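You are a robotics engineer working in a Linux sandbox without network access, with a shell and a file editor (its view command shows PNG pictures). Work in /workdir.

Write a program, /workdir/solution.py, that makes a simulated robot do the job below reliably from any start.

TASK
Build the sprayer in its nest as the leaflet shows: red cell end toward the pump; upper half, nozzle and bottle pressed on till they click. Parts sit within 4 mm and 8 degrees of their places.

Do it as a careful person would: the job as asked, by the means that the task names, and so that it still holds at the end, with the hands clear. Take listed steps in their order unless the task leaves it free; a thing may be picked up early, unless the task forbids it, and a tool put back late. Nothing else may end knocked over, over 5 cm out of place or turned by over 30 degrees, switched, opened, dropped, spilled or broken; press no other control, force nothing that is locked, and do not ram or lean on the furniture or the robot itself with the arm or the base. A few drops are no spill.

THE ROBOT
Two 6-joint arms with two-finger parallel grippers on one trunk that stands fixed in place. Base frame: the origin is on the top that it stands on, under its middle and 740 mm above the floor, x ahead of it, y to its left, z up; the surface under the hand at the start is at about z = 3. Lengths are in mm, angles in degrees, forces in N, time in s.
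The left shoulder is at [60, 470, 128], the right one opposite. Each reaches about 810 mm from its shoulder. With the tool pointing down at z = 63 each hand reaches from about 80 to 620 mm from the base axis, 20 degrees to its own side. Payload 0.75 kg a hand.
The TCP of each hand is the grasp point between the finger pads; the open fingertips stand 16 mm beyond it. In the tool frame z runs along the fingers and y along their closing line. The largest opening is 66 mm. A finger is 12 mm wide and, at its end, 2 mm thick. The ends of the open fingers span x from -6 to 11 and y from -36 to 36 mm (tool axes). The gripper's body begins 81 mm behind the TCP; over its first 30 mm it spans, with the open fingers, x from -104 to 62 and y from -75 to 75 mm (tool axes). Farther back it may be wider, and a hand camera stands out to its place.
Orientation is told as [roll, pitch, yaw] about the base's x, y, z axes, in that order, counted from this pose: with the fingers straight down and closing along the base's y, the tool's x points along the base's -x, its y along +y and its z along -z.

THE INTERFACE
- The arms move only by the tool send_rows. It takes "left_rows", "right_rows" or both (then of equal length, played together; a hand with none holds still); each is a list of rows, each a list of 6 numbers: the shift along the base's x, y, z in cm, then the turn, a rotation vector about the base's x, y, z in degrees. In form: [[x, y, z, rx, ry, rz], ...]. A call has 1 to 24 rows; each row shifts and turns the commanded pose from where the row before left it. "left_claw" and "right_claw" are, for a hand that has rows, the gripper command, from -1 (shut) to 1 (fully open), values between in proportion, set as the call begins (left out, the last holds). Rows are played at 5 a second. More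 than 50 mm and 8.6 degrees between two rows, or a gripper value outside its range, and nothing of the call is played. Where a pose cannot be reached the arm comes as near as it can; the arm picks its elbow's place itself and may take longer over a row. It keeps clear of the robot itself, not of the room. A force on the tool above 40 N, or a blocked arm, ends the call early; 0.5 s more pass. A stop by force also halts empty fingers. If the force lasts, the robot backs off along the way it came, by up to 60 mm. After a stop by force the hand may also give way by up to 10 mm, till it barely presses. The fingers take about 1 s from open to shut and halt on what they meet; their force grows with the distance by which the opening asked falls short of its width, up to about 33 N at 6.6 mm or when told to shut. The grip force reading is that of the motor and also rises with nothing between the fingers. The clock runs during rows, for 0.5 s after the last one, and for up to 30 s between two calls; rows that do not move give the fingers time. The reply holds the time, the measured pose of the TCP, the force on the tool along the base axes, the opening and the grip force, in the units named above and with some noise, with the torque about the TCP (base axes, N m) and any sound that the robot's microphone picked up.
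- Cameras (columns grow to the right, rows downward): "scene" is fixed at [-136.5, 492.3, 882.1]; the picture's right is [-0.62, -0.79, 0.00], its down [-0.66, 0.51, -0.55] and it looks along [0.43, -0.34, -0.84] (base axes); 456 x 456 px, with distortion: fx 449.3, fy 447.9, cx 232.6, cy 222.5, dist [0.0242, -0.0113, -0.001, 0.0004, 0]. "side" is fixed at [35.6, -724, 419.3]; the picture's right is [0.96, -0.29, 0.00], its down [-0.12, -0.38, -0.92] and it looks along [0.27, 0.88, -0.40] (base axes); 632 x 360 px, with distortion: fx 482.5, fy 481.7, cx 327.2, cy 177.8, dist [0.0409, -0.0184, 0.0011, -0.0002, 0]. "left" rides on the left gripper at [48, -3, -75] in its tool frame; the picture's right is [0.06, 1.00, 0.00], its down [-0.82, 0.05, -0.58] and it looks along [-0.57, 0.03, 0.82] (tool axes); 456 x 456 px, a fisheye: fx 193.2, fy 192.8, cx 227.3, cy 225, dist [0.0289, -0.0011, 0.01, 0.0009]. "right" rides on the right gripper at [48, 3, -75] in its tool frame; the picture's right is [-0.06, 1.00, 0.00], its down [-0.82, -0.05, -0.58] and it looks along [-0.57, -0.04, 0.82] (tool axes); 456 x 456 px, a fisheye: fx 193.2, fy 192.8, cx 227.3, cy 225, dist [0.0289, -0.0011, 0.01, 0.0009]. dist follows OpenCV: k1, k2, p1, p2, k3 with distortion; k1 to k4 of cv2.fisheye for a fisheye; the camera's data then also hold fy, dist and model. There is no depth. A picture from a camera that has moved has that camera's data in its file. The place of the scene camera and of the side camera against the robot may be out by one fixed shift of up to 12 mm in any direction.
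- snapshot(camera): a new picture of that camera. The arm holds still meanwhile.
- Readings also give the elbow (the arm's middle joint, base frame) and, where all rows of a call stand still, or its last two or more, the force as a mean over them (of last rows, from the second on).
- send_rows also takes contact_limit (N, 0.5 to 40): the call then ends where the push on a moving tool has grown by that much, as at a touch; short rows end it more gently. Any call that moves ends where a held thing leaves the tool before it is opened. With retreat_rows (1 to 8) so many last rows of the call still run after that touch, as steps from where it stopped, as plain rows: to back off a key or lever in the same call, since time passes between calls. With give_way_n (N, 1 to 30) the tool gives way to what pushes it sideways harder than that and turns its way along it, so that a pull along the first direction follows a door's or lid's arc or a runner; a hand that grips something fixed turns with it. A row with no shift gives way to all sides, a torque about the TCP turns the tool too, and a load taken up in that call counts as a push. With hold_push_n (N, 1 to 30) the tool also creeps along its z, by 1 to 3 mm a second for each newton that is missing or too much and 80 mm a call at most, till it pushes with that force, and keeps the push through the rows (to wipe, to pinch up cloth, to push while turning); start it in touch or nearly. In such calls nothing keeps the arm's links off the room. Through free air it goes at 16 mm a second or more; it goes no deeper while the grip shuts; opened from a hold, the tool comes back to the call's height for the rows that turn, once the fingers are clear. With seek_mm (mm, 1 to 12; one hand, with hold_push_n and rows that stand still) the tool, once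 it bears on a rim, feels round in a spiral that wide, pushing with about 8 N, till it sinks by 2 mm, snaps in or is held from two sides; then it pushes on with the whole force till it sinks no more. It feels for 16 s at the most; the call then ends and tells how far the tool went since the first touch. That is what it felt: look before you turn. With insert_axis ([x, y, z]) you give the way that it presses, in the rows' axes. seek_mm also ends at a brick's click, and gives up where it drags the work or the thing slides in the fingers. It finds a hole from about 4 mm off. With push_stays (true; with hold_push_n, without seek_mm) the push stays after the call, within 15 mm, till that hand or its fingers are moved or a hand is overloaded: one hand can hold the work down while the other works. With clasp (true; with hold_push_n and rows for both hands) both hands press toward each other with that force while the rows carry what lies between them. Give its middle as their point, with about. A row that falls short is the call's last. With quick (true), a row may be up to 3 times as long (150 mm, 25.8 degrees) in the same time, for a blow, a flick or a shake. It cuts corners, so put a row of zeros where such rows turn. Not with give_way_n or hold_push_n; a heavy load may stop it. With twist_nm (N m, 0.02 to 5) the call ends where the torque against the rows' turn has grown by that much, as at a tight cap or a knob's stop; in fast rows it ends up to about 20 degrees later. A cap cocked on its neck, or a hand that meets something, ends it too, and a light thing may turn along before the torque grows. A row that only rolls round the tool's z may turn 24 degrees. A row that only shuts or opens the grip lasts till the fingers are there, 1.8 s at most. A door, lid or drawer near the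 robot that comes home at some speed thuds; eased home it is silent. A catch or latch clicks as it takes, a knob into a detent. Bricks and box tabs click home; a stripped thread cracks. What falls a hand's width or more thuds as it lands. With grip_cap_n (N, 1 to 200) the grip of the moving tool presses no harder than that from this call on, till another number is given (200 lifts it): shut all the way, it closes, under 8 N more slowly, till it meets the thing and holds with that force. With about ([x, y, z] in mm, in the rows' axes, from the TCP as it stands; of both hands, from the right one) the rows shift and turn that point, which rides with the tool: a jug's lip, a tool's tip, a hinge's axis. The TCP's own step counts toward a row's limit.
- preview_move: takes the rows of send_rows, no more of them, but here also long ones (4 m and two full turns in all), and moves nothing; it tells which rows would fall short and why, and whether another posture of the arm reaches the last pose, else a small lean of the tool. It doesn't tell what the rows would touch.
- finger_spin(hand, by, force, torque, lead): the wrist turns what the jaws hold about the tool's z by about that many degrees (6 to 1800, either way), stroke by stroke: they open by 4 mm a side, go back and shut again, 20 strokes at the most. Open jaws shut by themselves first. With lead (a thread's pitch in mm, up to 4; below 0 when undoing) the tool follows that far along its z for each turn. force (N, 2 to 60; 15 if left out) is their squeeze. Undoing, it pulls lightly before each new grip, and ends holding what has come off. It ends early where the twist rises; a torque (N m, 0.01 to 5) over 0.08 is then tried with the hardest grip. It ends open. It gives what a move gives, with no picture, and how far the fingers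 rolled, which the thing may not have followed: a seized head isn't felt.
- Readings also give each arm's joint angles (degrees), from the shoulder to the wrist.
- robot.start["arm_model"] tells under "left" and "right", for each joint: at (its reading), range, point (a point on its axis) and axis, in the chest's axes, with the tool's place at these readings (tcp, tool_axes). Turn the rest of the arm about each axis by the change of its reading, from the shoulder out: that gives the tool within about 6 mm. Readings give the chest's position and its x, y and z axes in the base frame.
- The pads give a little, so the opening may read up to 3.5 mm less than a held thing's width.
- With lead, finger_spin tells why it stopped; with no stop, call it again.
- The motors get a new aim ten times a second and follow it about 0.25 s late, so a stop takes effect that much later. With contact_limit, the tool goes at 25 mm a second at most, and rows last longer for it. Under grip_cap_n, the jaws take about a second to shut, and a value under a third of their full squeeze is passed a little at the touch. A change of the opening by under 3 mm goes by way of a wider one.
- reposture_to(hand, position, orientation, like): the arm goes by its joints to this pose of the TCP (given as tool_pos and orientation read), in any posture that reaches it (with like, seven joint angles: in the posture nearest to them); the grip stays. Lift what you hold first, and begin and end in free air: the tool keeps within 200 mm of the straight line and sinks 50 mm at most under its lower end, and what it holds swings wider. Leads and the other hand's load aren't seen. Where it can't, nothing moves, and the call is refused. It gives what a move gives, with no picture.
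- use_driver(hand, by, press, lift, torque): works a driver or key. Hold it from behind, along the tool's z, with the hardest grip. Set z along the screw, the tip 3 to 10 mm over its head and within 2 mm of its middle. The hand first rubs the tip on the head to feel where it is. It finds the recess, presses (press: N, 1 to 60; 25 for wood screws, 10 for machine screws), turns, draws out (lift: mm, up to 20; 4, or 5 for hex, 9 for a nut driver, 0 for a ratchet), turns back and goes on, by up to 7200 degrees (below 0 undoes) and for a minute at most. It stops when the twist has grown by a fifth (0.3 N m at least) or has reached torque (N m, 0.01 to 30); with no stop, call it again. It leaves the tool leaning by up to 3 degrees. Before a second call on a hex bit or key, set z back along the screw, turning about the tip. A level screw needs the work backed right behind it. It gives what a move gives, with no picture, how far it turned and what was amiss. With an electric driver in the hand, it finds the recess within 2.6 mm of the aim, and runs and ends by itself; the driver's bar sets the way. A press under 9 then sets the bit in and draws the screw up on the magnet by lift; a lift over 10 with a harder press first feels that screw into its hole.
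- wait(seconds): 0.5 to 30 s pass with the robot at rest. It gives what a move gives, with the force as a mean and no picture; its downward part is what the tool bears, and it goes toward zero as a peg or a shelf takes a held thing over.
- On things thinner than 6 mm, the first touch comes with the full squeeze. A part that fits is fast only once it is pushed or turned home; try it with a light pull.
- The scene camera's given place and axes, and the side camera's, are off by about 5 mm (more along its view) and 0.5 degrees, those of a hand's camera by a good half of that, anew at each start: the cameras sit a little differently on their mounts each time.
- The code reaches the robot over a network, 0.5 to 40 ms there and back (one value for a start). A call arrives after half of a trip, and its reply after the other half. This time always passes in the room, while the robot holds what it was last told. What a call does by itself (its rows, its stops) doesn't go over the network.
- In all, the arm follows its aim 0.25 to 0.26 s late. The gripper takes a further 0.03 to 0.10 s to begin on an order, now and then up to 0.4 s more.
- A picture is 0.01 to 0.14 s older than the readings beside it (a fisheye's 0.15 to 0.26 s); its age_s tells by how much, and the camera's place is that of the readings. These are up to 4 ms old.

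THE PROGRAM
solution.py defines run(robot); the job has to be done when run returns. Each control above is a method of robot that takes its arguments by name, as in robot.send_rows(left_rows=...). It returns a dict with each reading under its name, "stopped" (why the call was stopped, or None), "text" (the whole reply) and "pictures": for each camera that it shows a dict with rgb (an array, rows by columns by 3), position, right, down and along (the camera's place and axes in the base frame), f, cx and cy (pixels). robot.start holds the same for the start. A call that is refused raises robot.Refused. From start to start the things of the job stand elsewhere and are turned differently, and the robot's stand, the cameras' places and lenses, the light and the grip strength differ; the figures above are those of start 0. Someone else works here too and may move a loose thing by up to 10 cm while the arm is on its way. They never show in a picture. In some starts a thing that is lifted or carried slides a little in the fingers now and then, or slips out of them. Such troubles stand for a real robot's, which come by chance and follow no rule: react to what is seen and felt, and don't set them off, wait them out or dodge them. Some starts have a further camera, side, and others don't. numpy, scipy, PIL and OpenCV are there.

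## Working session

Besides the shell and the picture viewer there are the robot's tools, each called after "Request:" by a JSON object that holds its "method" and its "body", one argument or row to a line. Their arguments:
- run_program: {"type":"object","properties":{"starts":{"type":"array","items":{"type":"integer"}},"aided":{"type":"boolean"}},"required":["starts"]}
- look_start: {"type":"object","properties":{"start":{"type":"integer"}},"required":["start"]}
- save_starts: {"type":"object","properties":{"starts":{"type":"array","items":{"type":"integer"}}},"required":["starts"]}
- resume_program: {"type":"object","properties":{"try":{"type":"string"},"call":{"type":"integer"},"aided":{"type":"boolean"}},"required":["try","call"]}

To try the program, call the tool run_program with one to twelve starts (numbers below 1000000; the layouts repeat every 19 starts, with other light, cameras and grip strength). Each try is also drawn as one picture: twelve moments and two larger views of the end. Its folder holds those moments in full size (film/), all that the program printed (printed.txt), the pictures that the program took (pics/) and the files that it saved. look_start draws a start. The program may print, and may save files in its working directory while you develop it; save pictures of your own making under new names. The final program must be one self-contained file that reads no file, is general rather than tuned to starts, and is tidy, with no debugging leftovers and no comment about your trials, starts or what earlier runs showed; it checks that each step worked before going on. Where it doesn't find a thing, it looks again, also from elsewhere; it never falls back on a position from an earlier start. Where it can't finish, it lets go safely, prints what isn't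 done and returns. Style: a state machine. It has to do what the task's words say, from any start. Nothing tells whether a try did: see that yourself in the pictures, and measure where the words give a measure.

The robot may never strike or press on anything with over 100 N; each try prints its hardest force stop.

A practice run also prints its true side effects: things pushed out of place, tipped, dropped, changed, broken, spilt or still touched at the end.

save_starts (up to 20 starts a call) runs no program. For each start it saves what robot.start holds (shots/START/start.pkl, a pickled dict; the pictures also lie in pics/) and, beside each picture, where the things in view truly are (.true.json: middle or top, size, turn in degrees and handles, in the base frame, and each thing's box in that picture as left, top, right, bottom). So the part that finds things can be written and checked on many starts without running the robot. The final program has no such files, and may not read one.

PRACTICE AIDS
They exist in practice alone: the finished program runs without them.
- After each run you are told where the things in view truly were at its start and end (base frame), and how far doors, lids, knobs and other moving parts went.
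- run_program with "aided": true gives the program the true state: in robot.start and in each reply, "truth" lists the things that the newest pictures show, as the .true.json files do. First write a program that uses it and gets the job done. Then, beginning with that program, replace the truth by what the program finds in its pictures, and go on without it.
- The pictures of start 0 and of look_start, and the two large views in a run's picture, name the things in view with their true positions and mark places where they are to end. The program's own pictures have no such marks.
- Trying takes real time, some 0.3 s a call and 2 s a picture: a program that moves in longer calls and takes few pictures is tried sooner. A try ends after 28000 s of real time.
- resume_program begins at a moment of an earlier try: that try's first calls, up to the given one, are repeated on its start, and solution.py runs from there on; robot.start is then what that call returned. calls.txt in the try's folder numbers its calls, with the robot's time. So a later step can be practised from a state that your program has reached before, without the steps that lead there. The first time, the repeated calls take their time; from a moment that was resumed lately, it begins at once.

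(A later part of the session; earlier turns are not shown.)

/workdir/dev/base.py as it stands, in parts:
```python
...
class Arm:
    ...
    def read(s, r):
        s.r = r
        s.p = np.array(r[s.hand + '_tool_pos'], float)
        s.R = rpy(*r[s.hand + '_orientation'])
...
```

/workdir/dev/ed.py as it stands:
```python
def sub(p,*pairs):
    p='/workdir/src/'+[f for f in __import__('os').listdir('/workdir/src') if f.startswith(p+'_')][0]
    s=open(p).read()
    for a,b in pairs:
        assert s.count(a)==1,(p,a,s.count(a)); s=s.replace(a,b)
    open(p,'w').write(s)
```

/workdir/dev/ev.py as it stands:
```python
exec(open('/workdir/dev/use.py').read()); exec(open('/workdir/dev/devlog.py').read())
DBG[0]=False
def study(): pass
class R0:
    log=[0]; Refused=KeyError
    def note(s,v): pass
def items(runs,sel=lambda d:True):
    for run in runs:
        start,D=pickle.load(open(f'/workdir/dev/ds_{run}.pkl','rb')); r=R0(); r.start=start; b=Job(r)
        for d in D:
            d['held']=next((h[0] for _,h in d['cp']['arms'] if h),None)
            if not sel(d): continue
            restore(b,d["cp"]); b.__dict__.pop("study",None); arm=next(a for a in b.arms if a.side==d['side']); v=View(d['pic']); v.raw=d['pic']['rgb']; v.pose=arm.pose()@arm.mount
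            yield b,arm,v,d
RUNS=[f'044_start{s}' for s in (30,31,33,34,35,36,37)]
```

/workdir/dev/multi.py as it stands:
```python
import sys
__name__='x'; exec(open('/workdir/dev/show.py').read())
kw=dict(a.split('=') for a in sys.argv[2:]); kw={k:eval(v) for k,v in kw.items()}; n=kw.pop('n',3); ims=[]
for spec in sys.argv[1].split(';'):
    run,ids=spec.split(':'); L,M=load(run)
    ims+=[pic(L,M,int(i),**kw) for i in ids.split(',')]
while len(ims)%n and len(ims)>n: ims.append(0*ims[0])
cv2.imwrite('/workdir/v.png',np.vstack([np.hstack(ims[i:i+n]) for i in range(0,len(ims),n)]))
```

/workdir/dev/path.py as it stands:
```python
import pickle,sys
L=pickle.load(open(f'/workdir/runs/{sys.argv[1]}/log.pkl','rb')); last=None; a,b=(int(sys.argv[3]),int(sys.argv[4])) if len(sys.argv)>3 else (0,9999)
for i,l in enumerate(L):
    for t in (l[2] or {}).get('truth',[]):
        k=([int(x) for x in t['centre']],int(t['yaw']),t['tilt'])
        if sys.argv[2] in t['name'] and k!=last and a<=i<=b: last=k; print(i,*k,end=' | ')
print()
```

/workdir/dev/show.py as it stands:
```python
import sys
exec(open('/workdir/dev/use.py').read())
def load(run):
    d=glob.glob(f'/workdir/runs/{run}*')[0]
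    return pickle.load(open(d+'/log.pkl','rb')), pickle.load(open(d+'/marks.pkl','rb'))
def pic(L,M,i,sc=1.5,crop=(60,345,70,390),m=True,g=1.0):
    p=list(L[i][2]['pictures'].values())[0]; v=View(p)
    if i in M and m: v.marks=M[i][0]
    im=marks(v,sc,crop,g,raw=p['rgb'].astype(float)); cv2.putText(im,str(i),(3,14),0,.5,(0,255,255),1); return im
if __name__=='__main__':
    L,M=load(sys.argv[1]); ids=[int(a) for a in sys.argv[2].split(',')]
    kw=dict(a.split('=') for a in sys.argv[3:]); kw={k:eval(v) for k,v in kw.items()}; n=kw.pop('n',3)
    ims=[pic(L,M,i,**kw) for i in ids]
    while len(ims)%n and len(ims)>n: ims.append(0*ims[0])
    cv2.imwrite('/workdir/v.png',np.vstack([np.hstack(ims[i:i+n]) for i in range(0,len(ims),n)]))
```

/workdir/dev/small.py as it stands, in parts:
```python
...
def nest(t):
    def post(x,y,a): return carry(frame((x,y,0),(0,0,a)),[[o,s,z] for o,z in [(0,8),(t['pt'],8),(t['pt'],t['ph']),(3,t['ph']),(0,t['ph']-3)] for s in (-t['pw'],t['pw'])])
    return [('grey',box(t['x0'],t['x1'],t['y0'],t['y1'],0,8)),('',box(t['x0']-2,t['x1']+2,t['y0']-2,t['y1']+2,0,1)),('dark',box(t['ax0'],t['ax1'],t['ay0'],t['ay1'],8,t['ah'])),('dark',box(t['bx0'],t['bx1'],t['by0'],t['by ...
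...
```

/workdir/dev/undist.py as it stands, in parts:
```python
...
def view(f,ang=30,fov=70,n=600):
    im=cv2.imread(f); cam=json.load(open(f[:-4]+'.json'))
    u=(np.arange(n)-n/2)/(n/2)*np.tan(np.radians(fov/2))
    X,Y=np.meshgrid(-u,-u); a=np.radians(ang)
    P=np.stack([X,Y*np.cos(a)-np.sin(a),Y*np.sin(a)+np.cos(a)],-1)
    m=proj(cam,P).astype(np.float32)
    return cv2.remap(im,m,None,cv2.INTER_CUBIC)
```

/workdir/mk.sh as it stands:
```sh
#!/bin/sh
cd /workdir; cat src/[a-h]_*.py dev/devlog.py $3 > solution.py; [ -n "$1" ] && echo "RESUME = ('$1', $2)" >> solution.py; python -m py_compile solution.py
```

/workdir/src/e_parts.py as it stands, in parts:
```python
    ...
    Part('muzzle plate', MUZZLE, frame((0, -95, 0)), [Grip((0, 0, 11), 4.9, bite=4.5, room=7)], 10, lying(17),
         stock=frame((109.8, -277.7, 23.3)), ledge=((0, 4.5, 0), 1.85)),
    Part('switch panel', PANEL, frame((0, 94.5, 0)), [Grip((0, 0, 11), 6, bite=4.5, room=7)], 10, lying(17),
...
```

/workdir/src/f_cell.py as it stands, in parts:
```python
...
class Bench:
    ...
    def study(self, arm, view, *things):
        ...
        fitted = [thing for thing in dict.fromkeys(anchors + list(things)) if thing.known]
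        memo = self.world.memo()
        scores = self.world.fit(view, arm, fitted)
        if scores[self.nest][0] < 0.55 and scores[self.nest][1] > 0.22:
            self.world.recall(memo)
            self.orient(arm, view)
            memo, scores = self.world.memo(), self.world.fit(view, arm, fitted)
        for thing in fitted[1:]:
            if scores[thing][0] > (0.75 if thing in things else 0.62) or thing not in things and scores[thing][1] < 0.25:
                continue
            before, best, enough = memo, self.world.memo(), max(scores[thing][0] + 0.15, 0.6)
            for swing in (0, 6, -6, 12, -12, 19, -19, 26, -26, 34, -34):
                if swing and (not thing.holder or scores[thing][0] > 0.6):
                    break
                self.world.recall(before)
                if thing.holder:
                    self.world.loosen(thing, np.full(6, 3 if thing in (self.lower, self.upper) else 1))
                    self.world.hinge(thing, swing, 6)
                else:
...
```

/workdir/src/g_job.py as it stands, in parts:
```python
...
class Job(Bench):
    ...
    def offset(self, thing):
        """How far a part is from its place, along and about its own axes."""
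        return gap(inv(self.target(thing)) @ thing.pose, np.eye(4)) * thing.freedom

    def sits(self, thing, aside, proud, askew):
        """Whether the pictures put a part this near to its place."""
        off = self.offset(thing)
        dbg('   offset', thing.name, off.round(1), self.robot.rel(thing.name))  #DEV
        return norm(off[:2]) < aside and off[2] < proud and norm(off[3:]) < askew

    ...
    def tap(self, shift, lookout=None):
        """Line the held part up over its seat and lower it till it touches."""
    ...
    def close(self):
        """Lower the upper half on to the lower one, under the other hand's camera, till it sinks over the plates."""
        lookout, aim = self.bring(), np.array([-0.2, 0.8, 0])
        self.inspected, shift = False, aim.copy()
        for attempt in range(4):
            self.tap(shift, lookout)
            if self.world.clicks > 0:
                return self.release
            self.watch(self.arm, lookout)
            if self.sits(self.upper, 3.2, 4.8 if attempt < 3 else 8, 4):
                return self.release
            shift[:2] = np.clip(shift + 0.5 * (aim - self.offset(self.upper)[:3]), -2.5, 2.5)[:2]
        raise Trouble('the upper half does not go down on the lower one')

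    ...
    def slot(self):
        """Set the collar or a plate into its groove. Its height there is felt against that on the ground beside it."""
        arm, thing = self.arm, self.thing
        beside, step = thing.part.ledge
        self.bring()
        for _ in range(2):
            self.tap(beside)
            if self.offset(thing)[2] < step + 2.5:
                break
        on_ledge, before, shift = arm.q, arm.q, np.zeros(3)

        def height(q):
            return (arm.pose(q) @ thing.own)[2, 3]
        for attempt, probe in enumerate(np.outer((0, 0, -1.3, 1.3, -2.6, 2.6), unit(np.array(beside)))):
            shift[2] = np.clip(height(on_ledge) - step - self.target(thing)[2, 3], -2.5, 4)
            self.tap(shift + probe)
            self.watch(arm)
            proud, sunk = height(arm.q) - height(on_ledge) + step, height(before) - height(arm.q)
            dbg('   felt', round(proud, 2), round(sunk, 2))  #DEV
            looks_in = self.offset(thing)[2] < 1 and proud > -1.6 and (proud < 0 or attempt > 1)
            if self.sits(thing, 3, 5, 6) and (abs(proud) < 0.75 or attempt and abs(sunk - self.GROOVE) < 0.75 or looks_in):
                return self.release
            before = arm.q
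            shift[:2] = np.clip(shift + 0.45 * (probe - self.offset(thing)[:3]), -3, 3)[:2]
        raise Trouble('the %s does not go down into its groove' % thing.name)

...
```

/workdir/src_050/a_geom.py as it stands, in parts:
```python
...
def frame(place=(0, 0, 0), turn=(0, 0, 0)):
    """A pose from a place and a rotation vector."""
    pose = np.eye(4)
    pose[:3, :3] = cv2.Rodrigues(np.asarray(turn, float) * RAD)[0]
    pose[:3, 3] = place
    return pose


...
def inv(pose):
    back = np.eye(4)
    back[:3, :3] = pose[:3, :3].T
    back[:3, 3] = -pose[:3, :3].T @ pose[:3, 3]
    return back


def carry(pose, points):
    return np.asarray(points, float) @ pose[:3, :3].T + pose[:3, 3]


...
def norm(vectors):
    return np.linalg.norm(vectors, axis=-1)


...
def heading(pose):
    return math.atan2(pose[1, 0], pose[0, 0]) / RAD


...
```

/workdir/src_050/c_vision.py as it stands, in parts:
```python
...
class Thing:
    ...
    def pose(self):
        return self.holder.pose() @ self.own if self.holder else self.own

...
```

```bash
cd /workdir; python dev/path.py 050_start61 "lower h" 280 530; python dev/path.py 050_start61 "upper h" 300 530;  sed -n 225,241p runs/050_start61/dbg.txt | cut -c1-150; sed -n 289,325p runs/050_start61/dbg.txt | cut -c1-150; python dev/multi.py "050_start61:307,310,359,514,517,521" sc=1.4 n=3 "crop=(0,345,20,436)"
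```

```text
280 [234, -19, 18] -90 0 | 335 [233, -18, 18] -89 0 | 343 [234, -18, 18] -89 0 | 369 [233, -18, 18] -89 0 | 372 [234, -18, 18] -89 0 | 412 [233, -18, 18] -89 0 | 428 [234, -18, 18] -89 0 | 478 [234, -19, 18] -89 0 | 479 [234, -18, 18] -89 0 | 527 [234, -17, 19] -89 0 | 529 [234, -18, 18] -89 0 | 
300 [389, 254, 10] -8 0 | 302 [387, 256, 19] -8 0 | 303 [384, 258, 60] -8 0 | 305 [237, -17, 72] -89 1 | 306 [237, -16, 70] -89 1 | 308 [234, -14, 54] -90 0 | 309 [235, -15, 49] -90 0 | 311 [235, -15, 48] -90 0 | 312 [235, -15, 46] -90 2 | 314 [234, -14, 43] -90 2 | 315 [234, -14, 43] -90 1 | 319 [234, -15, 43] -90 1 | 320 [235, -17, 43] -89 2 | 321 [235, -16, 44] -89 2 | 323 [235, -16, 43] -89 2 | 325 [235, -17, 42] -90 2 | 328 [234, -16, 48] -90 2 | 329 [234, -12, 49] -90 1 | 331 [235, -15, 45] -89 2 | 333 [235, -14, 45] -90 2 | 335 [233, -12, 44] -90 2 | 336 [234, -13, 44] -90 2 | 337 [233, -13, 44] -90 2 | 338 [233, -13, 43] -90 2 | 339 [233, -14, 42] -90 2 | 341 [233, -14, 41] -90 2 | 343 [233, -13, 46] -90 1 | 344 [234, -12, 47] -90 0 | 346 [235, -14, 45] -89 1 | 348 [235, -12, 46] -89 1 | 351 [234, -12, 46] -89 1 | 352 [235, -13, 46] -89 1 | 353 [235, -13, 45] -89 1 | 354 [234, -13, 44] -89 1 | 355 [234, -13, 43] -90 2 | 357 [233, -14, 42] -90 2 | 360 [234, -14, 48] -89 2 | 361 [234, -11, 49] -90 1 | 363 [235, -14, 46] -89 2 | 365 [234, -14, 46] -89 1 | 366 [234, -13, 45] -89 1 | 367 [233, -13, 44] -90 1 | 368 [233, -13, 43] -90 2 | 370 [233, -13, 42] -90 2 | 375 [233, -14, 42] -90 2 | 388 [233, -14, 41] -90 2 | 389 [233, -15, 39] -90 1 | 392 [233, -16, 39] -90 1 | 393 [233, -17, 39] -90 1 | 395 [233, -18, 40] -89 0 | 406 [233, -18, 39] -89 0 | 408 [233, -17, 39] -89 0 | 410 [234, -17, 40] -89 0 | 412 [233, -18, 40] -89 0 | 426 [233, -17, 40] -89 0 | 427 [234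, -17, 40] -89 0 | 440 [233, -18, 39] -89 1 | 441 [234, -18, 39] -89 1 | 443 [234, -17, 39] -89 1 | 448 [234, -18, 39] -89 0 | 459 [233, -18, 39] -89 0 | 460 [234, -18, 39] -89 0 | 466 [233, -18, 39] -89 0 | 478 [234, -19, 39] -89 0 | 479 [234, -19, 48] -89 0 | 480 [234, -19, 58] -89 0 | 482 [237, 238, 40] -179 0 | 484 [236, 237, 19] -180 0 | 485 [233, 240, 16] -180 1 | 486 [233, 241, 15] -180 1 | 487 [232, 241, 14] -180 1 | 488 [232, 242, 13] -180 1 | 489 [232, 242, 12] -180 1 | 492 [231, 242, 10] -180 0 | 508 [232, 242, 10] -180 0 | 509 [231, 243, 18] -180 0 | 510 [229, 245, 62] 180 1 | 512 [232, -18, 71] -89 1 | 513 [232, -17, 70] -89 1 | 515 [234, -17, 57] -89 1 | 516 [234, -15, 50] -89 1 | 518 [233, -16, 45] -89 1 | 519 [232, -18, 46] -89 1 | 520 [234, -21, 46] -89 2 | 522 [233, -19, 46] -89 1 | 523 [233, -18, 46] -89 1 | 524 [233, -18, 45] -89 1 | 526 [233, -17, 41] -89 0 | 527 [234, -17, 39] -89 0 | 529 [234, -18, 38] -89 0 | 530 [234, -18, 39] -89 0 | 
   look 290 r nest 0.98/0.34 lower half 0.80/0.80 cell 0.89/1.00 pump 0.89/1.00 collar 0.81/0.95
   offset cell [-0.9  0.1 -0.1 -0.  -0.  -0.3] T [195, 61, 23] -90 0 [16, 30]
   offset pump [-1.9 -0.1 -0.3 -0.  -0.1 -0. ] T [294, -19, 28] -90 0 [16, 40]
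   offset collar [-0.9 -0.6 -0.2  0.   0.1  0.2] T [266, -77, 28] -90 90 [14, 42]
   look 292 r nest 0.95/0.46 lower half 0.68/0.66 muzzle plate 0.78/0.54
   offset muzzle plate [-0.7 -1.  -0.1 -0.1  0.2  0.3] T [294, -118, 28] 0 90 [11, 45]
STATE choose upper half call 292
STATE fetch upper half call 292
   plan upper half 0.2 left [-66.   74.3   7. ] 9 lean 0 roll 0.0
   look 295 l nest 0.70/0.26 lower half 0.71/0.48 upper half 0.84/0.73
   widened lower half 0 [0.45 0.31] [0.85 0.33]
   look 297 l nest 0.78/0.21 lower half 0.85/0.33 upper half 0.89/0.51
   settle 2 [ 0.7 -0.6  0.6 -0.2 -0.4  0. ]
   settle 0 [ 0.5  0.3 -0.2 -0.  -0.2  0.2]
   gripped upper half 34.9 [ 0.2  0.2 -1.  -0.1  0.  -0.2]
   look 304 l lower half 0.93/0.47 upper half 0.83/0.40
STATE close upper half call 304
   touch 6.1 F -2.3 18.34 lag 2.5
   HEARD pop 0
SETBACK the upper half has not clicked
STATE recover upper half call 466
STATE choose upper half call 468
STATE move_aside upper half call 468
   plan upper half 0.1 left [-66.   74.3   7. ] 9 lean 0 roll 0.0
   look 471 l nest 0.90/0.29 lower half 0.54/0.27 upper half 0.90/0.56
   look 473 l nest 0.96/0.22 lower half 0.28/0.14 upper half 0.94/0.56
   settle 2 [ 0.1  0.7  1.1 -0.8 -0.5 -0.1]
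   settle 1 [-0.3  0.8 -0.1  0.3  0.2 -0.1]
   gripped upper half 34.7 [ 0.3  0.6  0.6 -0.2  0.3 -0. ]
   look 481 l nest 0.90/0.13 upper half 0.83/0.38
STATE park upper half call 481
   look 483 l nest 0.93/0.08 lower half 0.82/0.20 upper half 0.74/0.50
   settle 1 [ 1.2 -0.9  0.5 -0.7 -0.5  0.3]
   touch 4.8 F 1.0 7.94 lag 1.2
STATE choose upper half call 494
STATE inspect upper half call 494
   look 498 r nest 0.72/0.35 lower half 0.89/0.80 cell 0.84/1.00 pump 0.84/1.00 collar 0.79/0.94 switch panel 0.75/0.54
   offset cell [-0.4 -0.1 -0.8 -0.  -0.2 -0.4] T [194, 61, 23] -90 0 [16, 30]
   offset pump [-1.5  0.1 -0.5 -0.  -0.4 -0. ] T [293, -18, 28] -89 0 [16, 40]
   offset collar [-0.5 -0.5  0.1  0.   0.  -0.1] T [267, -76, 28] -89 90 [9, 46]
   offset switch panel [ 0.8 -1.1 -0.5  0.3  0.  -0.2] T [292, 76, 28] 1 93 [11, 45]
   look 500 r nest 0.96/0.47 lower half 0.64/0.60 muzzle plate 0.83/0.56
   offset muzzle plate [-0.1 -1.6  0.3  0.2  0.1  0.1] T [294, -117, 28] 1 90 [11, 45]
STATE choose upper half call 500
STATE fetch upper half call 500
   plan upper half 0.1 left [-66.   74.3   7. ] 9 lean 0 roll 0.0
   orient left 0.3 0.35 0.22 [230.45 -18.46]
   look 504 l nest 0.12/0.23 lower half 0.73/0.46 upper half 0.91/0.67
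   look 506 l nest 0.12/0.20 lower half 0.75/0.24 upper half 0.93/0.67
   settle 0 [-0.8  0.3  1.9 -0.1 -0.  -0.4]
   settle 0 [-0.7 -0.   0.6 -0.3 -0.1  0.4]
   gripped upper half 34.5 [-0.5 -0.4 -1.2 -0.1 -0.2 -0.4]
   look 511 l lower half 0.76/0.18 upper half 0.69/0.43
STATE close upper half call 511
```

```bash
cd /workdir; diff -r src src_050 | head -70; ls -la v.png
```

```text
diff -r src/f_cell.py src_050/f_cell.py
94,102d93
<     def reverse(self, arm, view, thing, enough):
<         """Believe that a part lies end for end, if its outline then scores more than this."""
<         memo = self.world.memo()
<         self.world.suppose(thing, moved(thing.pose, (0, 0, 0, 0, 0, 180)), np.full(6, 2))
<         if self.world.fit(view, arm, [thing])[thing][0] > enough:
<             return True
<         self.world.recall(memo)
<         return False
< 
149,150c140
<             flips = (0, 180) if pose[:3, 0] @ last[:3, 0] > 0 else (180, 0)
<             for flip in flips if part.axis is not None else (0,):
---
>             for flip in (0, 180) if part.axis is not None else (0,):
367,369c357
<             view = arm.snap()
<             score = self.study(arm, view, thing).get(thing)
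<             if not score:
---
>             if thing not in self.look(arm, thing):
372,373d359
<             if thing.part.entry is not None and self.reverse(arm, view, thing, score + 0.08):
<                 raise Trouble('the %s lies the other way round' % thing.name)
diff -r src/g_job.py src_050/g_job.py
380,382c380,381
<             way, idle = self.target(thing)[:3, :3] @ part.entry, None
<             for back in np.r_[np.linspace(part.free, 3, round(part.free / 3))[1:], 1:-22:-2]:
<                 arm.go(tool(back), 5, still=2 + int(back < 2), learn=0.4 * (back > 2))
---
>             for back in np.linspace(part.free, 3, round(part.free / 3))[1:]:
>                 arm.go(tool(back), 5, still=2, learn=0.4)
384,386c383,387
<                 idle, ahead = arm.force if idle is None else idle, self.offset(thing)[:3] @ part.entry
<                 aside = norm(np.cross(gap(tool(-ahead), arm.pose())[:3], way))
<                 if (idle - arm.force) @ way > 13 or ahead > 8 or aside > 4.6 or self.world.clicks != len(self.latches()):
---
>             way, idle = self.target(thing)[:3, :3] @ part.entry, arm.force
>             for back in np.arange(1, -22, -2):
>                 off = self.offset(thing)[:3]
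>                 astray = (idle - arm.force) @ way > 12 or off @ part.entry > 8 or abs(off[2]) > 3.3
>                 if astray or self.world.clicks != len(self.latches()):
387a389,390
>                 arm.go(tool(back), 30, still=3, learn=0)
>                 dbg('   push', self.offset(thing).round(1), arm.force.round(1))  #DEV
-rw-r--r-- 1 agent agent 2077067 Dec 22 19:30 v.png
```

View /workdir/v.png

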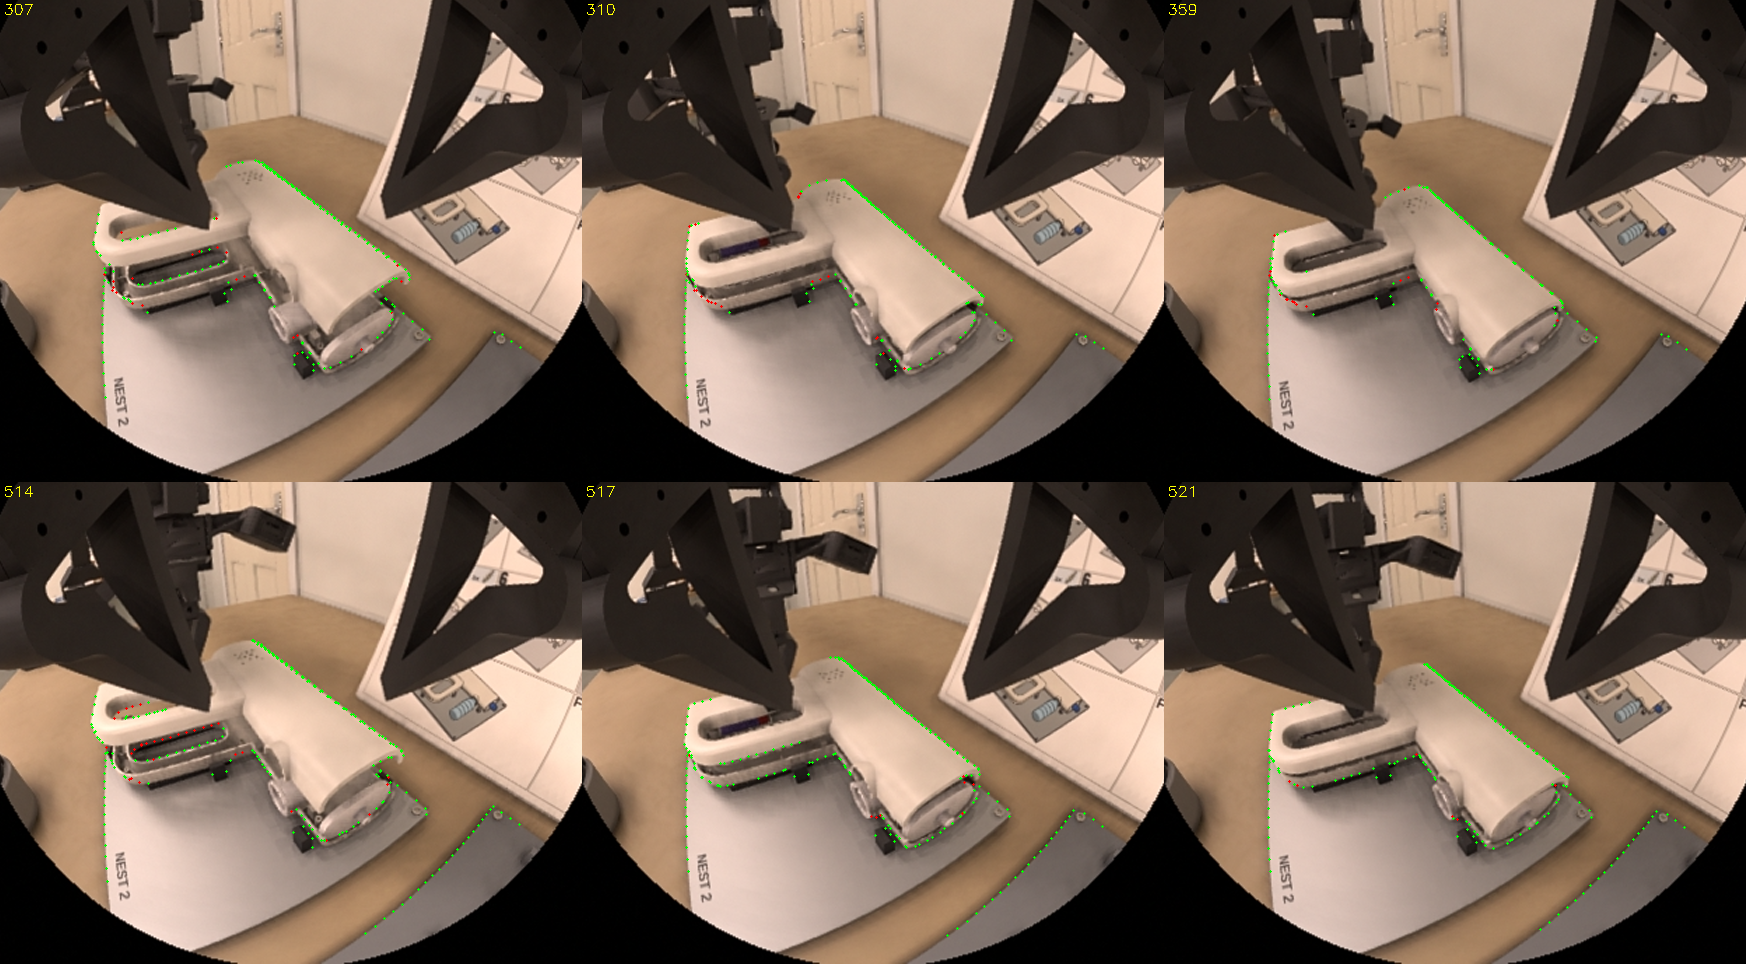

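```bash
cd /workdir; cat > dev/lowerr.py <<'EOF'
exec(open('/workdir/dev/ev.py').read())
def err(b,d):
    T=d['truth']['lower housing half']; n=np.array([round((b.nest.own[0,3]-285)/50)*50+285,round((b.nest.own[1,3]+20)/50)*50-20])
    e=inv(b.nest.own)@b.lower.pose@frame((-58.5,0,0))
    return np.r_[e[:2,3]-(np.array(T['centre'][:2])-n),heading(e)-(T['yaw']+90)]
if __name__=='__main__':
  lo,hi=int(sys.argv[2]),int(sys.argv[3])
  for b,arm,v,d in items([sys.argv[1]],lambda d:lo<=d['i']<=hi):
    if b.lower not in b.seated: continue
    e0=err(b,d); s=b.study(arm,v,*[b.things[n] for n in d['things']])
    print(d['i'],d['side'][0],d['things'],'dist %.0f'%norm(v.pose[:3,3]-carry(b.lower.pose,(-40,10,0))),e0.round(1),'->',err(b,d).round(1),np.sqrt(b.world.cov[b.lower.slot,b.lower.slot])[[0,1,5]].round(2),{t.name[:5]:round(x,2) for t,x in s.items()})
EOF
python dev/lowerr.py 050_start61 200 530
```

```text
200 r ['collar'] dist 136 [1.4 0.  0.4] -> [ 1.4 -0.6  0.3] [0.67 0.58 0.22] {'nest': 0.97, 'lower': 0.78, 'colla': 0.89}
205 r ['collar'] dist 161 [ 1.4 -0.6  0.3] -> [ 1.4 -0.4  0.2] [0.62 0.59 0.21] {'nest': 0.97, 'lower': 0.64, 'colla': 0.95}
207 r ['muzzle plate'] dist 350 [ 1.4 -0.4  0.2] -> [ 1.4 -0.4  0.2] [0.6  0.57 0.2 ] {'nest': 0.91, 'muzzl': 1.0}
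209 r ['muzzle plate'] dist 339 [ 1.4 -0.4  0.2] -> [ 1.4 -0.5  0.2] [0.59 0.56 0.19] {'nest': 0.92, 'lower': 0.71, 'muzzl': 1.0}
214 r ['muzzle plate'] dist 343 [ 1.4 -0.5  0.2] -> [ 1.4 -0.5  0.2] [0.59 0.56 0.19] {'nest': 0.94, 'muzzl': 0.81}
216 r ['muzzle plate'] dist 186 [ 1.4 -0.5  0.2] -> [ 1.3 -0.5  0.3] [0.57 0.54 0.16] {'nest': 0.93, 'lower': 0.7, 'muzzl': 0.74}
219 r ['muzzle plate'] dist 173 [ 1.3 -0.5  0.3] -> [ 1.1 -0.5  0.3] [0.56 0.53 0.15] {'nest': 0.87, 'lower': 0.69, 'muzzl': 0.86}
230 r ['muzzle plate'] dist 178 [ 2.1 -1.5 -0.7] -> [ 1.2 -0.8 -0.4] [0.59 0.58 0.21] {'nest': 0.93, 'lower': 0.74, 'muzzl': 0.78}
238 r ['muzzle plate'] dist 171 [ 0.2 -0.8 -0.4] -> [ 0.7 -0.9 -0.4] [0.59 0.58 0.21] {'nest': 0.87, 'lower': 0.7, 'muzzl': 0.73}
243 r ['muzzle plate'] dist 195 [ 1.7 -0.9 -0.4] -> [ 1.3  2.  -0.4] [0.69 0.57 0.2 ] {'nest': 0.9, 'lower': 0.84, 'muzzl': 0.71}
245 r ['muzzle plate'] dist 208 [ 1.3  2.  -0.4] -> [ 1.5  1.9 -0.4] [0.58 0.53 0.17] {'nest': 0.98, 'lower': 0.83, 'muzzl': 0.92}
247 r ['switch panel'] dist 228 [ 1.5  1.9 -0.4] -> [ 1.5  1.9 -0.3] [0.57 0.52 0.16] {'nest': 0.95, 'switc': 0.73}
249 r ['switch panel'] dist 222 [ 1.5  1.9 -0.3] -> [ 1.4  1.9 -0.3] [0.57 0.51 0.16] {'nest': 0.97, 'switc': 0.84}
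254 r ['switch panel'] dist 225 [ 1.4  1.9 -0.3] -> [ 1.4  1.9 -0.3] [0.56 0.51 0.16] {'nest': 0.98, 'switc': 0.98}
256 r ['switch panel'] dist 131 [ 1.4  1.9 -0.3] -> [ 3.3  0.8 -0.8] [0.92 0.53 0.27] {'nest': 0.83, 'lower': 0.75, 'switc': 0.82}
259 r ['switch panel'] dist 124 [ 3.3  0.8 -0.8] -> [ 3.3  0.7 -0.7] [0.9  0.52 0.22] {'nest': 0.64, 'lower': 0.75, 'switc': 0.9}
270 r ['switch panel'] dist 116 [ 3.3  0.7 -0.7] -> [ 3.2  1.2 -0.9] [0.9  0.52 0.22] {'nest': 0.8, 'lower': 0.71, 'switc': 0.89}
283 r ['switch panel'] dist 111 [2.2 2.2 0.1] -> [1.8 1.5 0.1] [0.94 0.59 0.27] {'nest': 0.78, 'lower': 0.71, 'switc': 1.0}
288 r ['switch panel'] dist 134 [1.8 1.5 0.1] -> [2.5 0.6 0.2] [0.75 0.53 0.21] {'nest': 0.89, 'lower': 0.77, 'switc': 1.0}
290 r ['cell', 'pump', 'collar', 'muzzle plate'] dist 174 [2.5 0.6 0.2] -> [1.7 0.5 0.2] [0.48 0.46 0.16] {'nest': 0.98, 'lower': 0.8, 'cell': 0.89, 'pump': 0.89, 'colla': 0.81}
292 r ['muzzle plate'] dist 186 [1.7 0.5 0.2] -> [1.6 0.5 0.2] [0.45 0.43 0.15] {'nest': 0.95, 'lower': 0.68, 'muzzl': 0.78}
295 l ['upper half'] dist 336 [1.6 0.5 0.2] -> [1.7 0.5 0.2] [0.45 0.43 0.14] {'nest': 0.7, 'lower': 0.71, 'upper': 0.84}
297 l ['upper half'] dist 325 [1.7 0.5 0.2] -> [2.5 3.3 0.3] [1.84 1.51 1.04] {'nest': 0.78, 'lower': 0.85, 'upper': 0.89}
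304 l ['upper half'] dist 336 [2.5 3.3 0.3] -> [2.6 3.6 0.4] [1.4  1.24 0.72] {'lower': 0.93, 'upper': 0.83}
307 r ['upper half'] dist 236 [2.6 3.6 0.4] -> [1.6 3.4 0.2] [0.55 0.73 0.24] {'nest': 0.88, 'lower': 0.75, 'upper': 0.95}
310 r ['upper half'] dist 236 [1.6 3.4 0.2] -> [1.5 3.4 0.1] [0.51 0.62 0.21] {'nest': 0.89, 'lower': 0.65, 'upper': 0.92}
313 r ['upper half'] dist 236 [1.5 3.4 0.1] -> [1.4 3.4 0.1] [0.5  0.56 0.2 ] {'nest': 0.98, 'lower': 0.69, 'upper': 0.99}
327 r ['upper half'] dist 236 [1.4 3.4 0.1] -> [ 1.4  3.8 -0. ] [0.62 0.67 0.34] {'nest': 0.89, 'lower': 0.65, 'upper': 0.99}
330 r ['upper half'] dist 236 [ 1.4  3.8 -0. ] -> [ 1.4  3.9 -0. ] [0.57 0.61 0.29] {'nest': 0.97, 'lower': 0.5, 'upper': 0.94}
332 r ['upper half'] dist 236 [ 1.4  3.9 -0. ] -> [ 1.4  3.9 -0. ] [0.54 0.56 0.26] {'nest': 0.96, 'lower': 0.54, 'upper': 0.97}
342 r ['upper half'] dist 236 [ 2.4  2.9 -1. ] -> [ 2.3  2.8 -1. ] [1.13 1.14 0.56] {'nest': 0.96, 'upper': 0.98}
345 r ['upper half'] dist 236 [ 1.3  2.8 -1. ] -> [ 0.7  2.7 -0.6] [0.63 0.84 0.33] {'nest': 0.93, 'lower': 0.52, 'upper': 0.99}
347 r ['upper half'] dist 236 [ 0.7  2.7 -0.6] -> [ 0.7  2.7 -0.6] [0.62 0.83 0.33] {'nest': 0.97, 'upper': 0.95}
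359 r ['upper half'] dist 236 [ 0.7  2.7 -0.6] -> [ 0.7  2.7 -0.6] [1.17 1.3  0.6 ] {'nest': 0.96, 'upper': 0.95}
362 r ['upper half'] dist 236 [ 0.7  2.7 -0.6] -> [ 0.5  2.9 -0.5] [0.61 0.87 0.32] {'nest': 0.98, 'lower': 0.59, 'upper': 0.99}
364 r ['upper half'] dist 236 [ 0.5  2.9 -0.5] -> [ 0.6  2.9 -0.5] [0.6  0.86 0.32] {'nest': 0.98, 'upper': 1.0}
373 r ['upper half'] dist 236 [ 0.6  2.9 -0.5] -> [ 0.6  2.9 -0.5] [1.16 1.31 0.59] {'nest': 0.96, 'upper': 0.94}
382 l [] dist 137 [ 0.6  2.9 -0.5] -> [ 0.7  4.2 -0.8] [0.57 0.68 0.3 ] {'nest': 0.72, 'lower': 0.53}
399 r [] dist 141 [ 0.7  4.2 -0.8] -> [ 0.6  2.2 -0.4] [0.54 0.65 0.25] {'nest': 1.0, 'lower': 0.65}
415 r [] dist 154 [ 1.6  2.2 -0.4] -> [ 1.6  1.1 -0.3] [0.64 0.51 0.23] {'nest': 0.73, 'lower': 0.72}
435 r [] dist 187 [ 0.6  1.1 -0.3] -> [-0.2  1.6 -0.2] [0.52 0.71 0.26] {'nest': 0.82, 'lower': 0.72}
451 r [] dist 131 [-0.2  1.6 -0.2] -> [ 0.5  1.5 -0.3] [0.59 0.62 0.27] {'nest': 0.78, 'lower': 0.68}
471 l ['upper half'] dist 165 [ 0.5  1.5 -0.3] -> [ 0.5  1.6 -0.3] [0.5  0.49 0.17] {'nest': 0.9, 'lower': 0.54, 'upper': 0.9}
473 l ['upper half'] dist 148 [ 0.5  1.6 -0.3] -> [ 0.5  1.6 -0.3] [0.5  0.49 0.17] {'nest': 0.96, 'upper': 0.94}
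481 l ['upper half'] dist 149 [ 0.5  1.6 -0.3] -> [ 0.5  1.6 -0.3] [0.5  0.49 0.17] {'nest': 0.9, 'upper': 0.83}
483 l ['upper half'] dist 316 [ 0.5  1.6 -0.3] -> [ 0.5  1.6 -0.3] [0.49 0.48 0.16] {'nest': 0.93, 'lower': 0.82, 'upper': 0.74}
498 r ['cell', 'pump', 'collar', 'muzzle plate', 'switch panel'] dist 168 [ 0.5  1.6 -0.3] -> [ 0.7  1.4 -0.3] [0.4  0.41 0.14] {'nest': 0.72, 'lower': 0.89, 'cell': 0.84, 'pump': 0.84, 'colla': 0.79, 'switc': 0.75}
500 r ['muzzle plate'] dist 183 [ 0.7  1.4 -0.3] -> [ 0.7  1.3 -0.3] [0.38 0.39 0.13] {'nest': 0.96, 'lower': 0.64, 'muzzl': 0.83}
504 l ['upper half'] dist 321 [ 0.7  1.3 -0.3] -> [ 0.7  1.4 -0.3] [0.38 0.38 0.13] {'lower': 0.73, 'upper': 0.91}
506 l ['upper half'] dist 313 [ 0.7  1.4 -0.3] -> [ 0.7  1.4 -0.3] [0.38 0.38 0.13] {'lower': 0.75, 'upper': 0.93}
511 l ['upper half'] dist 325 [ 0.7  1.4 -0.3] -> [ 0.7  1.4 -0.3] [0.38 0.38 0.13] {'lower': 0.76, 'upper': 0.69}
514 r ['upper half'] dist 238 [ 0.7  1.4 -0.3] -> [ 0.7  1.4 -0.3] [0.37 0.38 0.12] {'nest': 0.95, 'lower': 0.54, 'upper': 0.94}
517 r ['upper half'] dist 235 [ 0.7  1.4 -0.3] -> [ 0.1 -2.1 -0.1] [0.52 0.51 0.24] {'nest': 0.96, 'lower': 0.91, 'upper': 0.98}
521 r ['upper half'] dist 235 [ 0.1 -2.1 -0.1] -> [ 0.2 -2.2 -0.1] [0.47 0.45 0.21] {'nest': 0.99, 'lower': 0.87, 'upper': 1.0}/workdir/dev/lowerr.py:11: RuntimeWarning: invalid value encountered in sqrt
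  print(d['i'],d['side'][0],d['things'],'dist %.0f'%norm(v.pose[:3,3]-carry(b.lower.pose,(-40,10,0))),e0.round(1),'->',err(b,d).round(1),np.sqrt(b.world.cov[b.lower.slot,b.lower.slot])[[0,1,5]].round(2),{t.name[:5]:round(x,2) for t,x in s.items()})
```

```bash
cd /workdir; cat > /tmp/e.py <<'EOF'
exec(open('dev/ed.py').read())
sub('f',('''            if scores[thing][0] > (0.75 if thing in things else 0.62) or thing not in things and scores[thing][1] < 0.25:
                continue
''','''            glimpsed = thing not in things and (scores[thing][1] < 0.25 or norm(thing.pose[:3, 3] - view.pose[:3, 3]) > 280)
            if glimpsed or scores[thing][0] > (0.75 if thing in things else 0.62):
                continue
'''))
sub('g',('''        for attempt in range(4):
            self.tap(shift, lookout)
''','''        for attempt, probe in enumerate(np.outer((0, 0, -1.5, 1.5, -3, 3, 0), (0, 1, 0))):
            self.tap(shift + probe, lookout)
'''),
('''self.sits(self.upper, 3.2, 4.8 if attempt < 3 else 8, 4)''','''self.sits(self.upper, 3.2 + norm(probe), 4.8 if attempt < 6 else 8, 4)'''),
('''shift + 0.5 * (aim - self.offset(self.upper)[:3])''','''shift + 0.5 * (aim + probe - self.offset(self.upper)[:3])'''))
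EOF
python /tmp/e.py; ./mk.sh; sed -n 194,250p runs/050_start74/dbg.txt | cut -c1-150; python dev/path.py 050_start74 muzzle 270 350; echo; grep -n -B7 -A3 "SETBACK" runs/050_start66/dbg.txt runs/050_start71/dbg.txt | cut -d: -f2- | cut -c1-170 | sed 's#runs/050_##'
```

```text
STATE slot muzzle plate call 241
   look 243 r nest 0.91/0.30 lower half 0.64/0.47 muzzle plate 0.68/0.62
   widened lower half 0 [0.21 0.4 ] [0.7 0.4]
   look 246 r nest 0.95/0.23 lower half 0.70/0.40 muzzle plate 0.85/0.58
   settle 5 [ 0.3 -0.4 -1.4  0.1  0.8 -0. ]
   touch -0.0 F -3.5 7.69 lag 1.3
   widened lower half 0 [0.52 0.4 ] [0.74 0.35]
   look 257 r nest 0.91/0.24 lower half 0.74/0.35 muzzle plate 0.85/0.59
   settle 9 [-0.8  1.  -0.8 -1.4 -1.9 -0. ]
   touch 2.1 F 0.5 6.73 lag 1.4
   look 274 r nest 0.92/0.25 lower half 0.75/0.39 muzzle plate 0.74/0.59
   settle 3 [ 0.5  0.2  1.4  0.9  0.4 -0. ]
   touch 4.9 F -1.3 5.58 lag 1.6
   look 284 r nest 0.94/0.24 lower half 0.78/0.35 muzzle plate 0.82/0.59
   felt 0.47 1.38
   offset muzzle plate [-0.   2.6  4.5 -0.4 -1.8  0.4] T [395, -64, 30] 2 89 [13, 47]
STATE release muzzle plate call 284
STATE check muzzle plate call 288
   look 289 r nest 0.96/0.50 lower half 0.52/0.49 muzzle plate 0.31/1.00
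   widened muzzle plate 0 [0.63 0.97] [0.8  0.98]
   look 291 r nest 0.92/0.42 lower half 0.80/0.64 muzzle plate 0.80/0.98
   offset muzzle plate [ 0.3 -4.4 -0.   6.8 -1.  -0.5] T [395, -68, 28] 1 107 [10, 46]
   widened muzzle plate 0 [0.54 0.6 ] [0.74 0.63]
   look 293 r nest 0.98/0.50 lower half 0.46/0.51 muzzle plate 0.74/0.63
   offset muzzle plate [-0.2 -2.3 -0.1 13.7 -1.   0.5] T [395, -68, 28] 1 107 [10, 46]
   widened lower half 0 [0.52 0.46] [0.69 0.46]
   look 295 r nest 0.98/0.46 lower half 0.69/0.46 muzzle plate 0.56/0.98
   offset muzzle plate [-0.1 -3.   0.8 15.7 -0.9  0.4] T [395, -68, 28] 1 107 [10, 46]
SETBACK the muzzle plate does not lie in its seat
STATE recover muzzle plate call 295
STATE inspect muzzle plate call 297
   look 300 l nest 0.84/0.49 lower half 0.94/0.82
STATE choose muzzle plate call 300
STATE fetch muzzle plate call 300
   plan muzzle plate 0.1 right [ 0  0 11] 7 lean 16 roll 0.0
   look 303 r nest 0.88/0.17 lower half 0.50/0.59 muzzle plate 1.00/0.97
   look 305 r nest 0.73/0.18 lower half 0.57/0.53 muzzle plate 0.91/0.93
   settle 1 [ 0.9 -0.3  2.5  0.8 -1.1 -0.2]
   settle 0 [ 0.5 -1.1 -0.1  0.3 -0.3 -0. ]
   gripped muzzle plate 4.3 [-0.6 -0.9 -1.5 -0.3 -0.1 -0.1]
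   look 311 r nest 0.90/0.22 lower half 0.63/0.52 muzzle plate 0.84/0.63
STATE slot muzzle plate call 311
   look 313 r nest 0.74/0.20 lower half 0.69/0.38 muzzle plate 1.00/0.54
   look 316 r nest 0.69/0.16 lower half 0.53/0.31 muzzle plate 1.00/0.54
   settle 7 [-0.6  0.5  0.3  0.3 -0.9 -0.1]
   touch 3.7 F -0.6 6.62 lag 1.3
   look 331 r nest 0.88/0.17 lower half 0.78/0.31 muzzle plate 0.92/0.54
   settle 2 [ 0.4 -0.2  0.4  0.9 -0.8  0. ]
   touch 6.9 F -0.7 8.31 lag 1.6
   look 341 r nest 0.89/0.14 lower half 0.77/0.19 muzzle plate 0.89/0.36
   felt 0.03 1.82
   offset muzzle plate [-0.6 -0.2  0.9 -0.6  0.8 -0.1] T [393, -67, 28] 1 89 [10, 47]
STATE release muzzle plate call 341
STATE check muzzle plate call 345
   look 346 r nest 0.92/0.29 lower half 0.73/0.42 muzzle plate 0.91/0.62
   offset muzzle plate [ 0.3 -0.8  0.   0.1  0.  -0. ] T [393, -67, 28] 1 89 [10, 47]
STATE choose muzzle plate call 346
270 [395, -60, 31] 1 90 | 272 [396, -60, 36] 2 91 | 273 [396, -63, 39] 2 89 | 275 [395, -65, 33] 1 89 | 276 [395, -64, 34] 1 89 | 277 [396, -65, 34] 1 89 | 278 [396, -63, 33] 1 89 | 279 [396, -64, 33] 1 89 | 280 [395, -64, 32] 1 89 | 281 [395, -63, 30] 2 89 | 282 [394, -64, 30] 2 89 | 283 [395, -64, 30] 2 89 | 286 [395, -65, 29] 2 95 | 287 [395, -68, 28] 1 107 | 308 [395, -68, 28] 1 106 | 309 [395, -69, 36] 1 106 | 310 [394, -69, 48] 1 106 | 312 [394, -65, 60] 1 90 | 314 [394, -67, 42] 1 89 | 315 [393, -62, 37] 1 90 | 317 [396, -61, 35] 0 90 | 318 [395, -61, 35] 0 90 | 319 [393, -62, 32] 1 89 | 320 [394, -61, 33] 1 89 | 323 [395, -61, 33] 1 89 | 324 [395, -61, 33] 1 90 | 325 [394, -61, 32] 1 89 | 326 [394, -61, 31] 1 89 | 327 [394, -61, 30] 1 89 | 329 [396, -60, 40] 1 89 | 330 [398, -63, 42] 0 90 | 332 [394, -67, 34] 1 89 | 333 [394, -66, 35] 1 89 | 334 [394, -66, 34]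 1 89 | 336 [394, -66, 33] 1 89 | 337 [394, -66, 32] 1 89 | 338 [393, -67, 28] 1 89 | 

start66/dbg.txt-122-   plan lower half 2.9 left [-84.   13.7  -6.5] 10 lean 2 roll 0.0
start66/dbg.txt-123-   look 87 l nest 1.00/0.12 lower half 0.81/0.62
start66/dbg.txt-124-   look 89 l lower half 0.81/0.61
start66/dbg.txt-125-   settle 0 [ 0.8  0.2 -0.7  0.4 -0.2 -0.1]
start66/dbg.txt-126-   settle 0 [ 0.8  0.4 -0.5  0.5 -0.3 -0.1]
start66/dbg.txt-127-   gripped lower half 14.3 [-0.6 -0.1 -0.2 -0.3 -0.3  0.1]
start66/dbg.txt-128-   look 94 l nest 1.00/0.12 lower half 0.25/0.49
129:SETBACK the lower half does not lie in the fingers as it should
start66/dbg.txt-130-STATE recover lower half call 94
start66/dbg.txt-131-STATE lay lower half call 96
start66/dbg.txt-132-   look 98 l nest 0.57/0.22 lower half 0.29/0.47
133:SETBACK the lower half does not lie in the fingers as it should
start66/dbg.txt-134-STATE recover lower half call 98
start66/dbg.txt-135-STATE lay lower half call 100
start66/dbg.txt-136-   look 102 l nest 0.59/0.22 lower half 0.27/0.48
137:SETBACK the lower half does not lie in the fingers as it should
start66/dbg.txt-138-STATE recover lower half call 102
start66/dbg.txt-139-STATE park lower half call 104
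start66/dbg.txt-140-   widened lower half 12 [0.32 0.47] [0.63 0.44]
--
start66/dbg.txt-345-STATE fetch upper half call 430
start66/dbg.txt-346-   plan upper half 0.1 left [-66.   74.3   7. ] 9 lean 0 roll 0.0
start66/dbg.txt-347-   look 432 l upper half 0.90/0.71
start66/dbg.txt-348-   look 434 l upper half 0.93/0.68
start66/dbg.txt-349-   settle 2 [ 0.4  0.5  0.5  0.3 -0.3 -0.2]
start66/dbg.txt-350-   settle 2 [-0.6  0.3 -0.4 -0.1 -0.1  0.1]
start66/dbg.txt-351-   gripped upper half 33.3 [ 1.7 -1.2  1.3  0.2  0.1 -0.1]
352:SETBACK the upper half does not lie in the fingers as it should
start66/dbg.txt-353-STATE recover upper half call 442
 the held thing left the tool; the commanded pose is now the measured one []
355:SETBACK the left arm was stopped: stopped in row 1 (left hand): the held thing left the tool; the commanded pose is now the measured one
start66/dbg.txt-356-STATE recover upper half call 444
start66/dbg.txt-357-STATE choose upper half call 446
start66/dbg.txt-358-STATE find upper half call 446
--
start71/dbg.txt-42-   look 37 l lower half 0.86/0.58
start71/dbg.txt-43-   look 39 l lower half 0.83/0.59
start71/dbg.txt-44-   settle 1 [-0.5 -0.3  0.5 -0.4  0.2  0.1]
start71/dbg.txt-45-   settle 1 [ 0.  -0.1 -0.9 -0.1 -0.5  0.1]
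start71/dbg.txt-46-   gripped lower half 34.9 [-0.8 -0.2 -0.8  0.1 -0.9 -0.1]
start71/dbg.txt-47-   widened lower half -19 [0.17 0.53] [0.74 0.42]
start71/dbg.txt-48-   look 46 l lower half 0.74/0.42
49:SETBACK the lower half has swung in the fingers
start71/dbg.txt-50-STATE recover lower half call 46
start71/dbg.txt-51-STATE park lower half call 48
start71/dbg.txt-52-   look 50 l lower half 0.01/0.37
```

```bash
cd /workdir; cat > /tmp/e.py <<'EOF'
exec(open('dev/ed.py').read())
sub('g',('''            if self.sits(thing, 3, 5, 6) and (abs(proud) < 0.75 or attempt and abs(sunk - self.GROOVE) < 0.75 or looks_in):
''','''            feels_in = abs(proud) < 0.75 or attempt and abs(sunk - self.GROOVE) < 0.75
            if self.sits(thing, 2.2 + norm(probe), 4.1, 6) and (feels_in or looks_in):
'''))
sub('e',('ledge=((0, 4.5, 0), 1.85)','ledge=((0, 4, 0), 1.85)'))
EOF
python /tmp/e.py; ./mk.sh; rm -rf src_051; cp -r src src_051; rm dev/ds_044* dev/ds_046* 2>/dev/null
```

```text
(no output)
```

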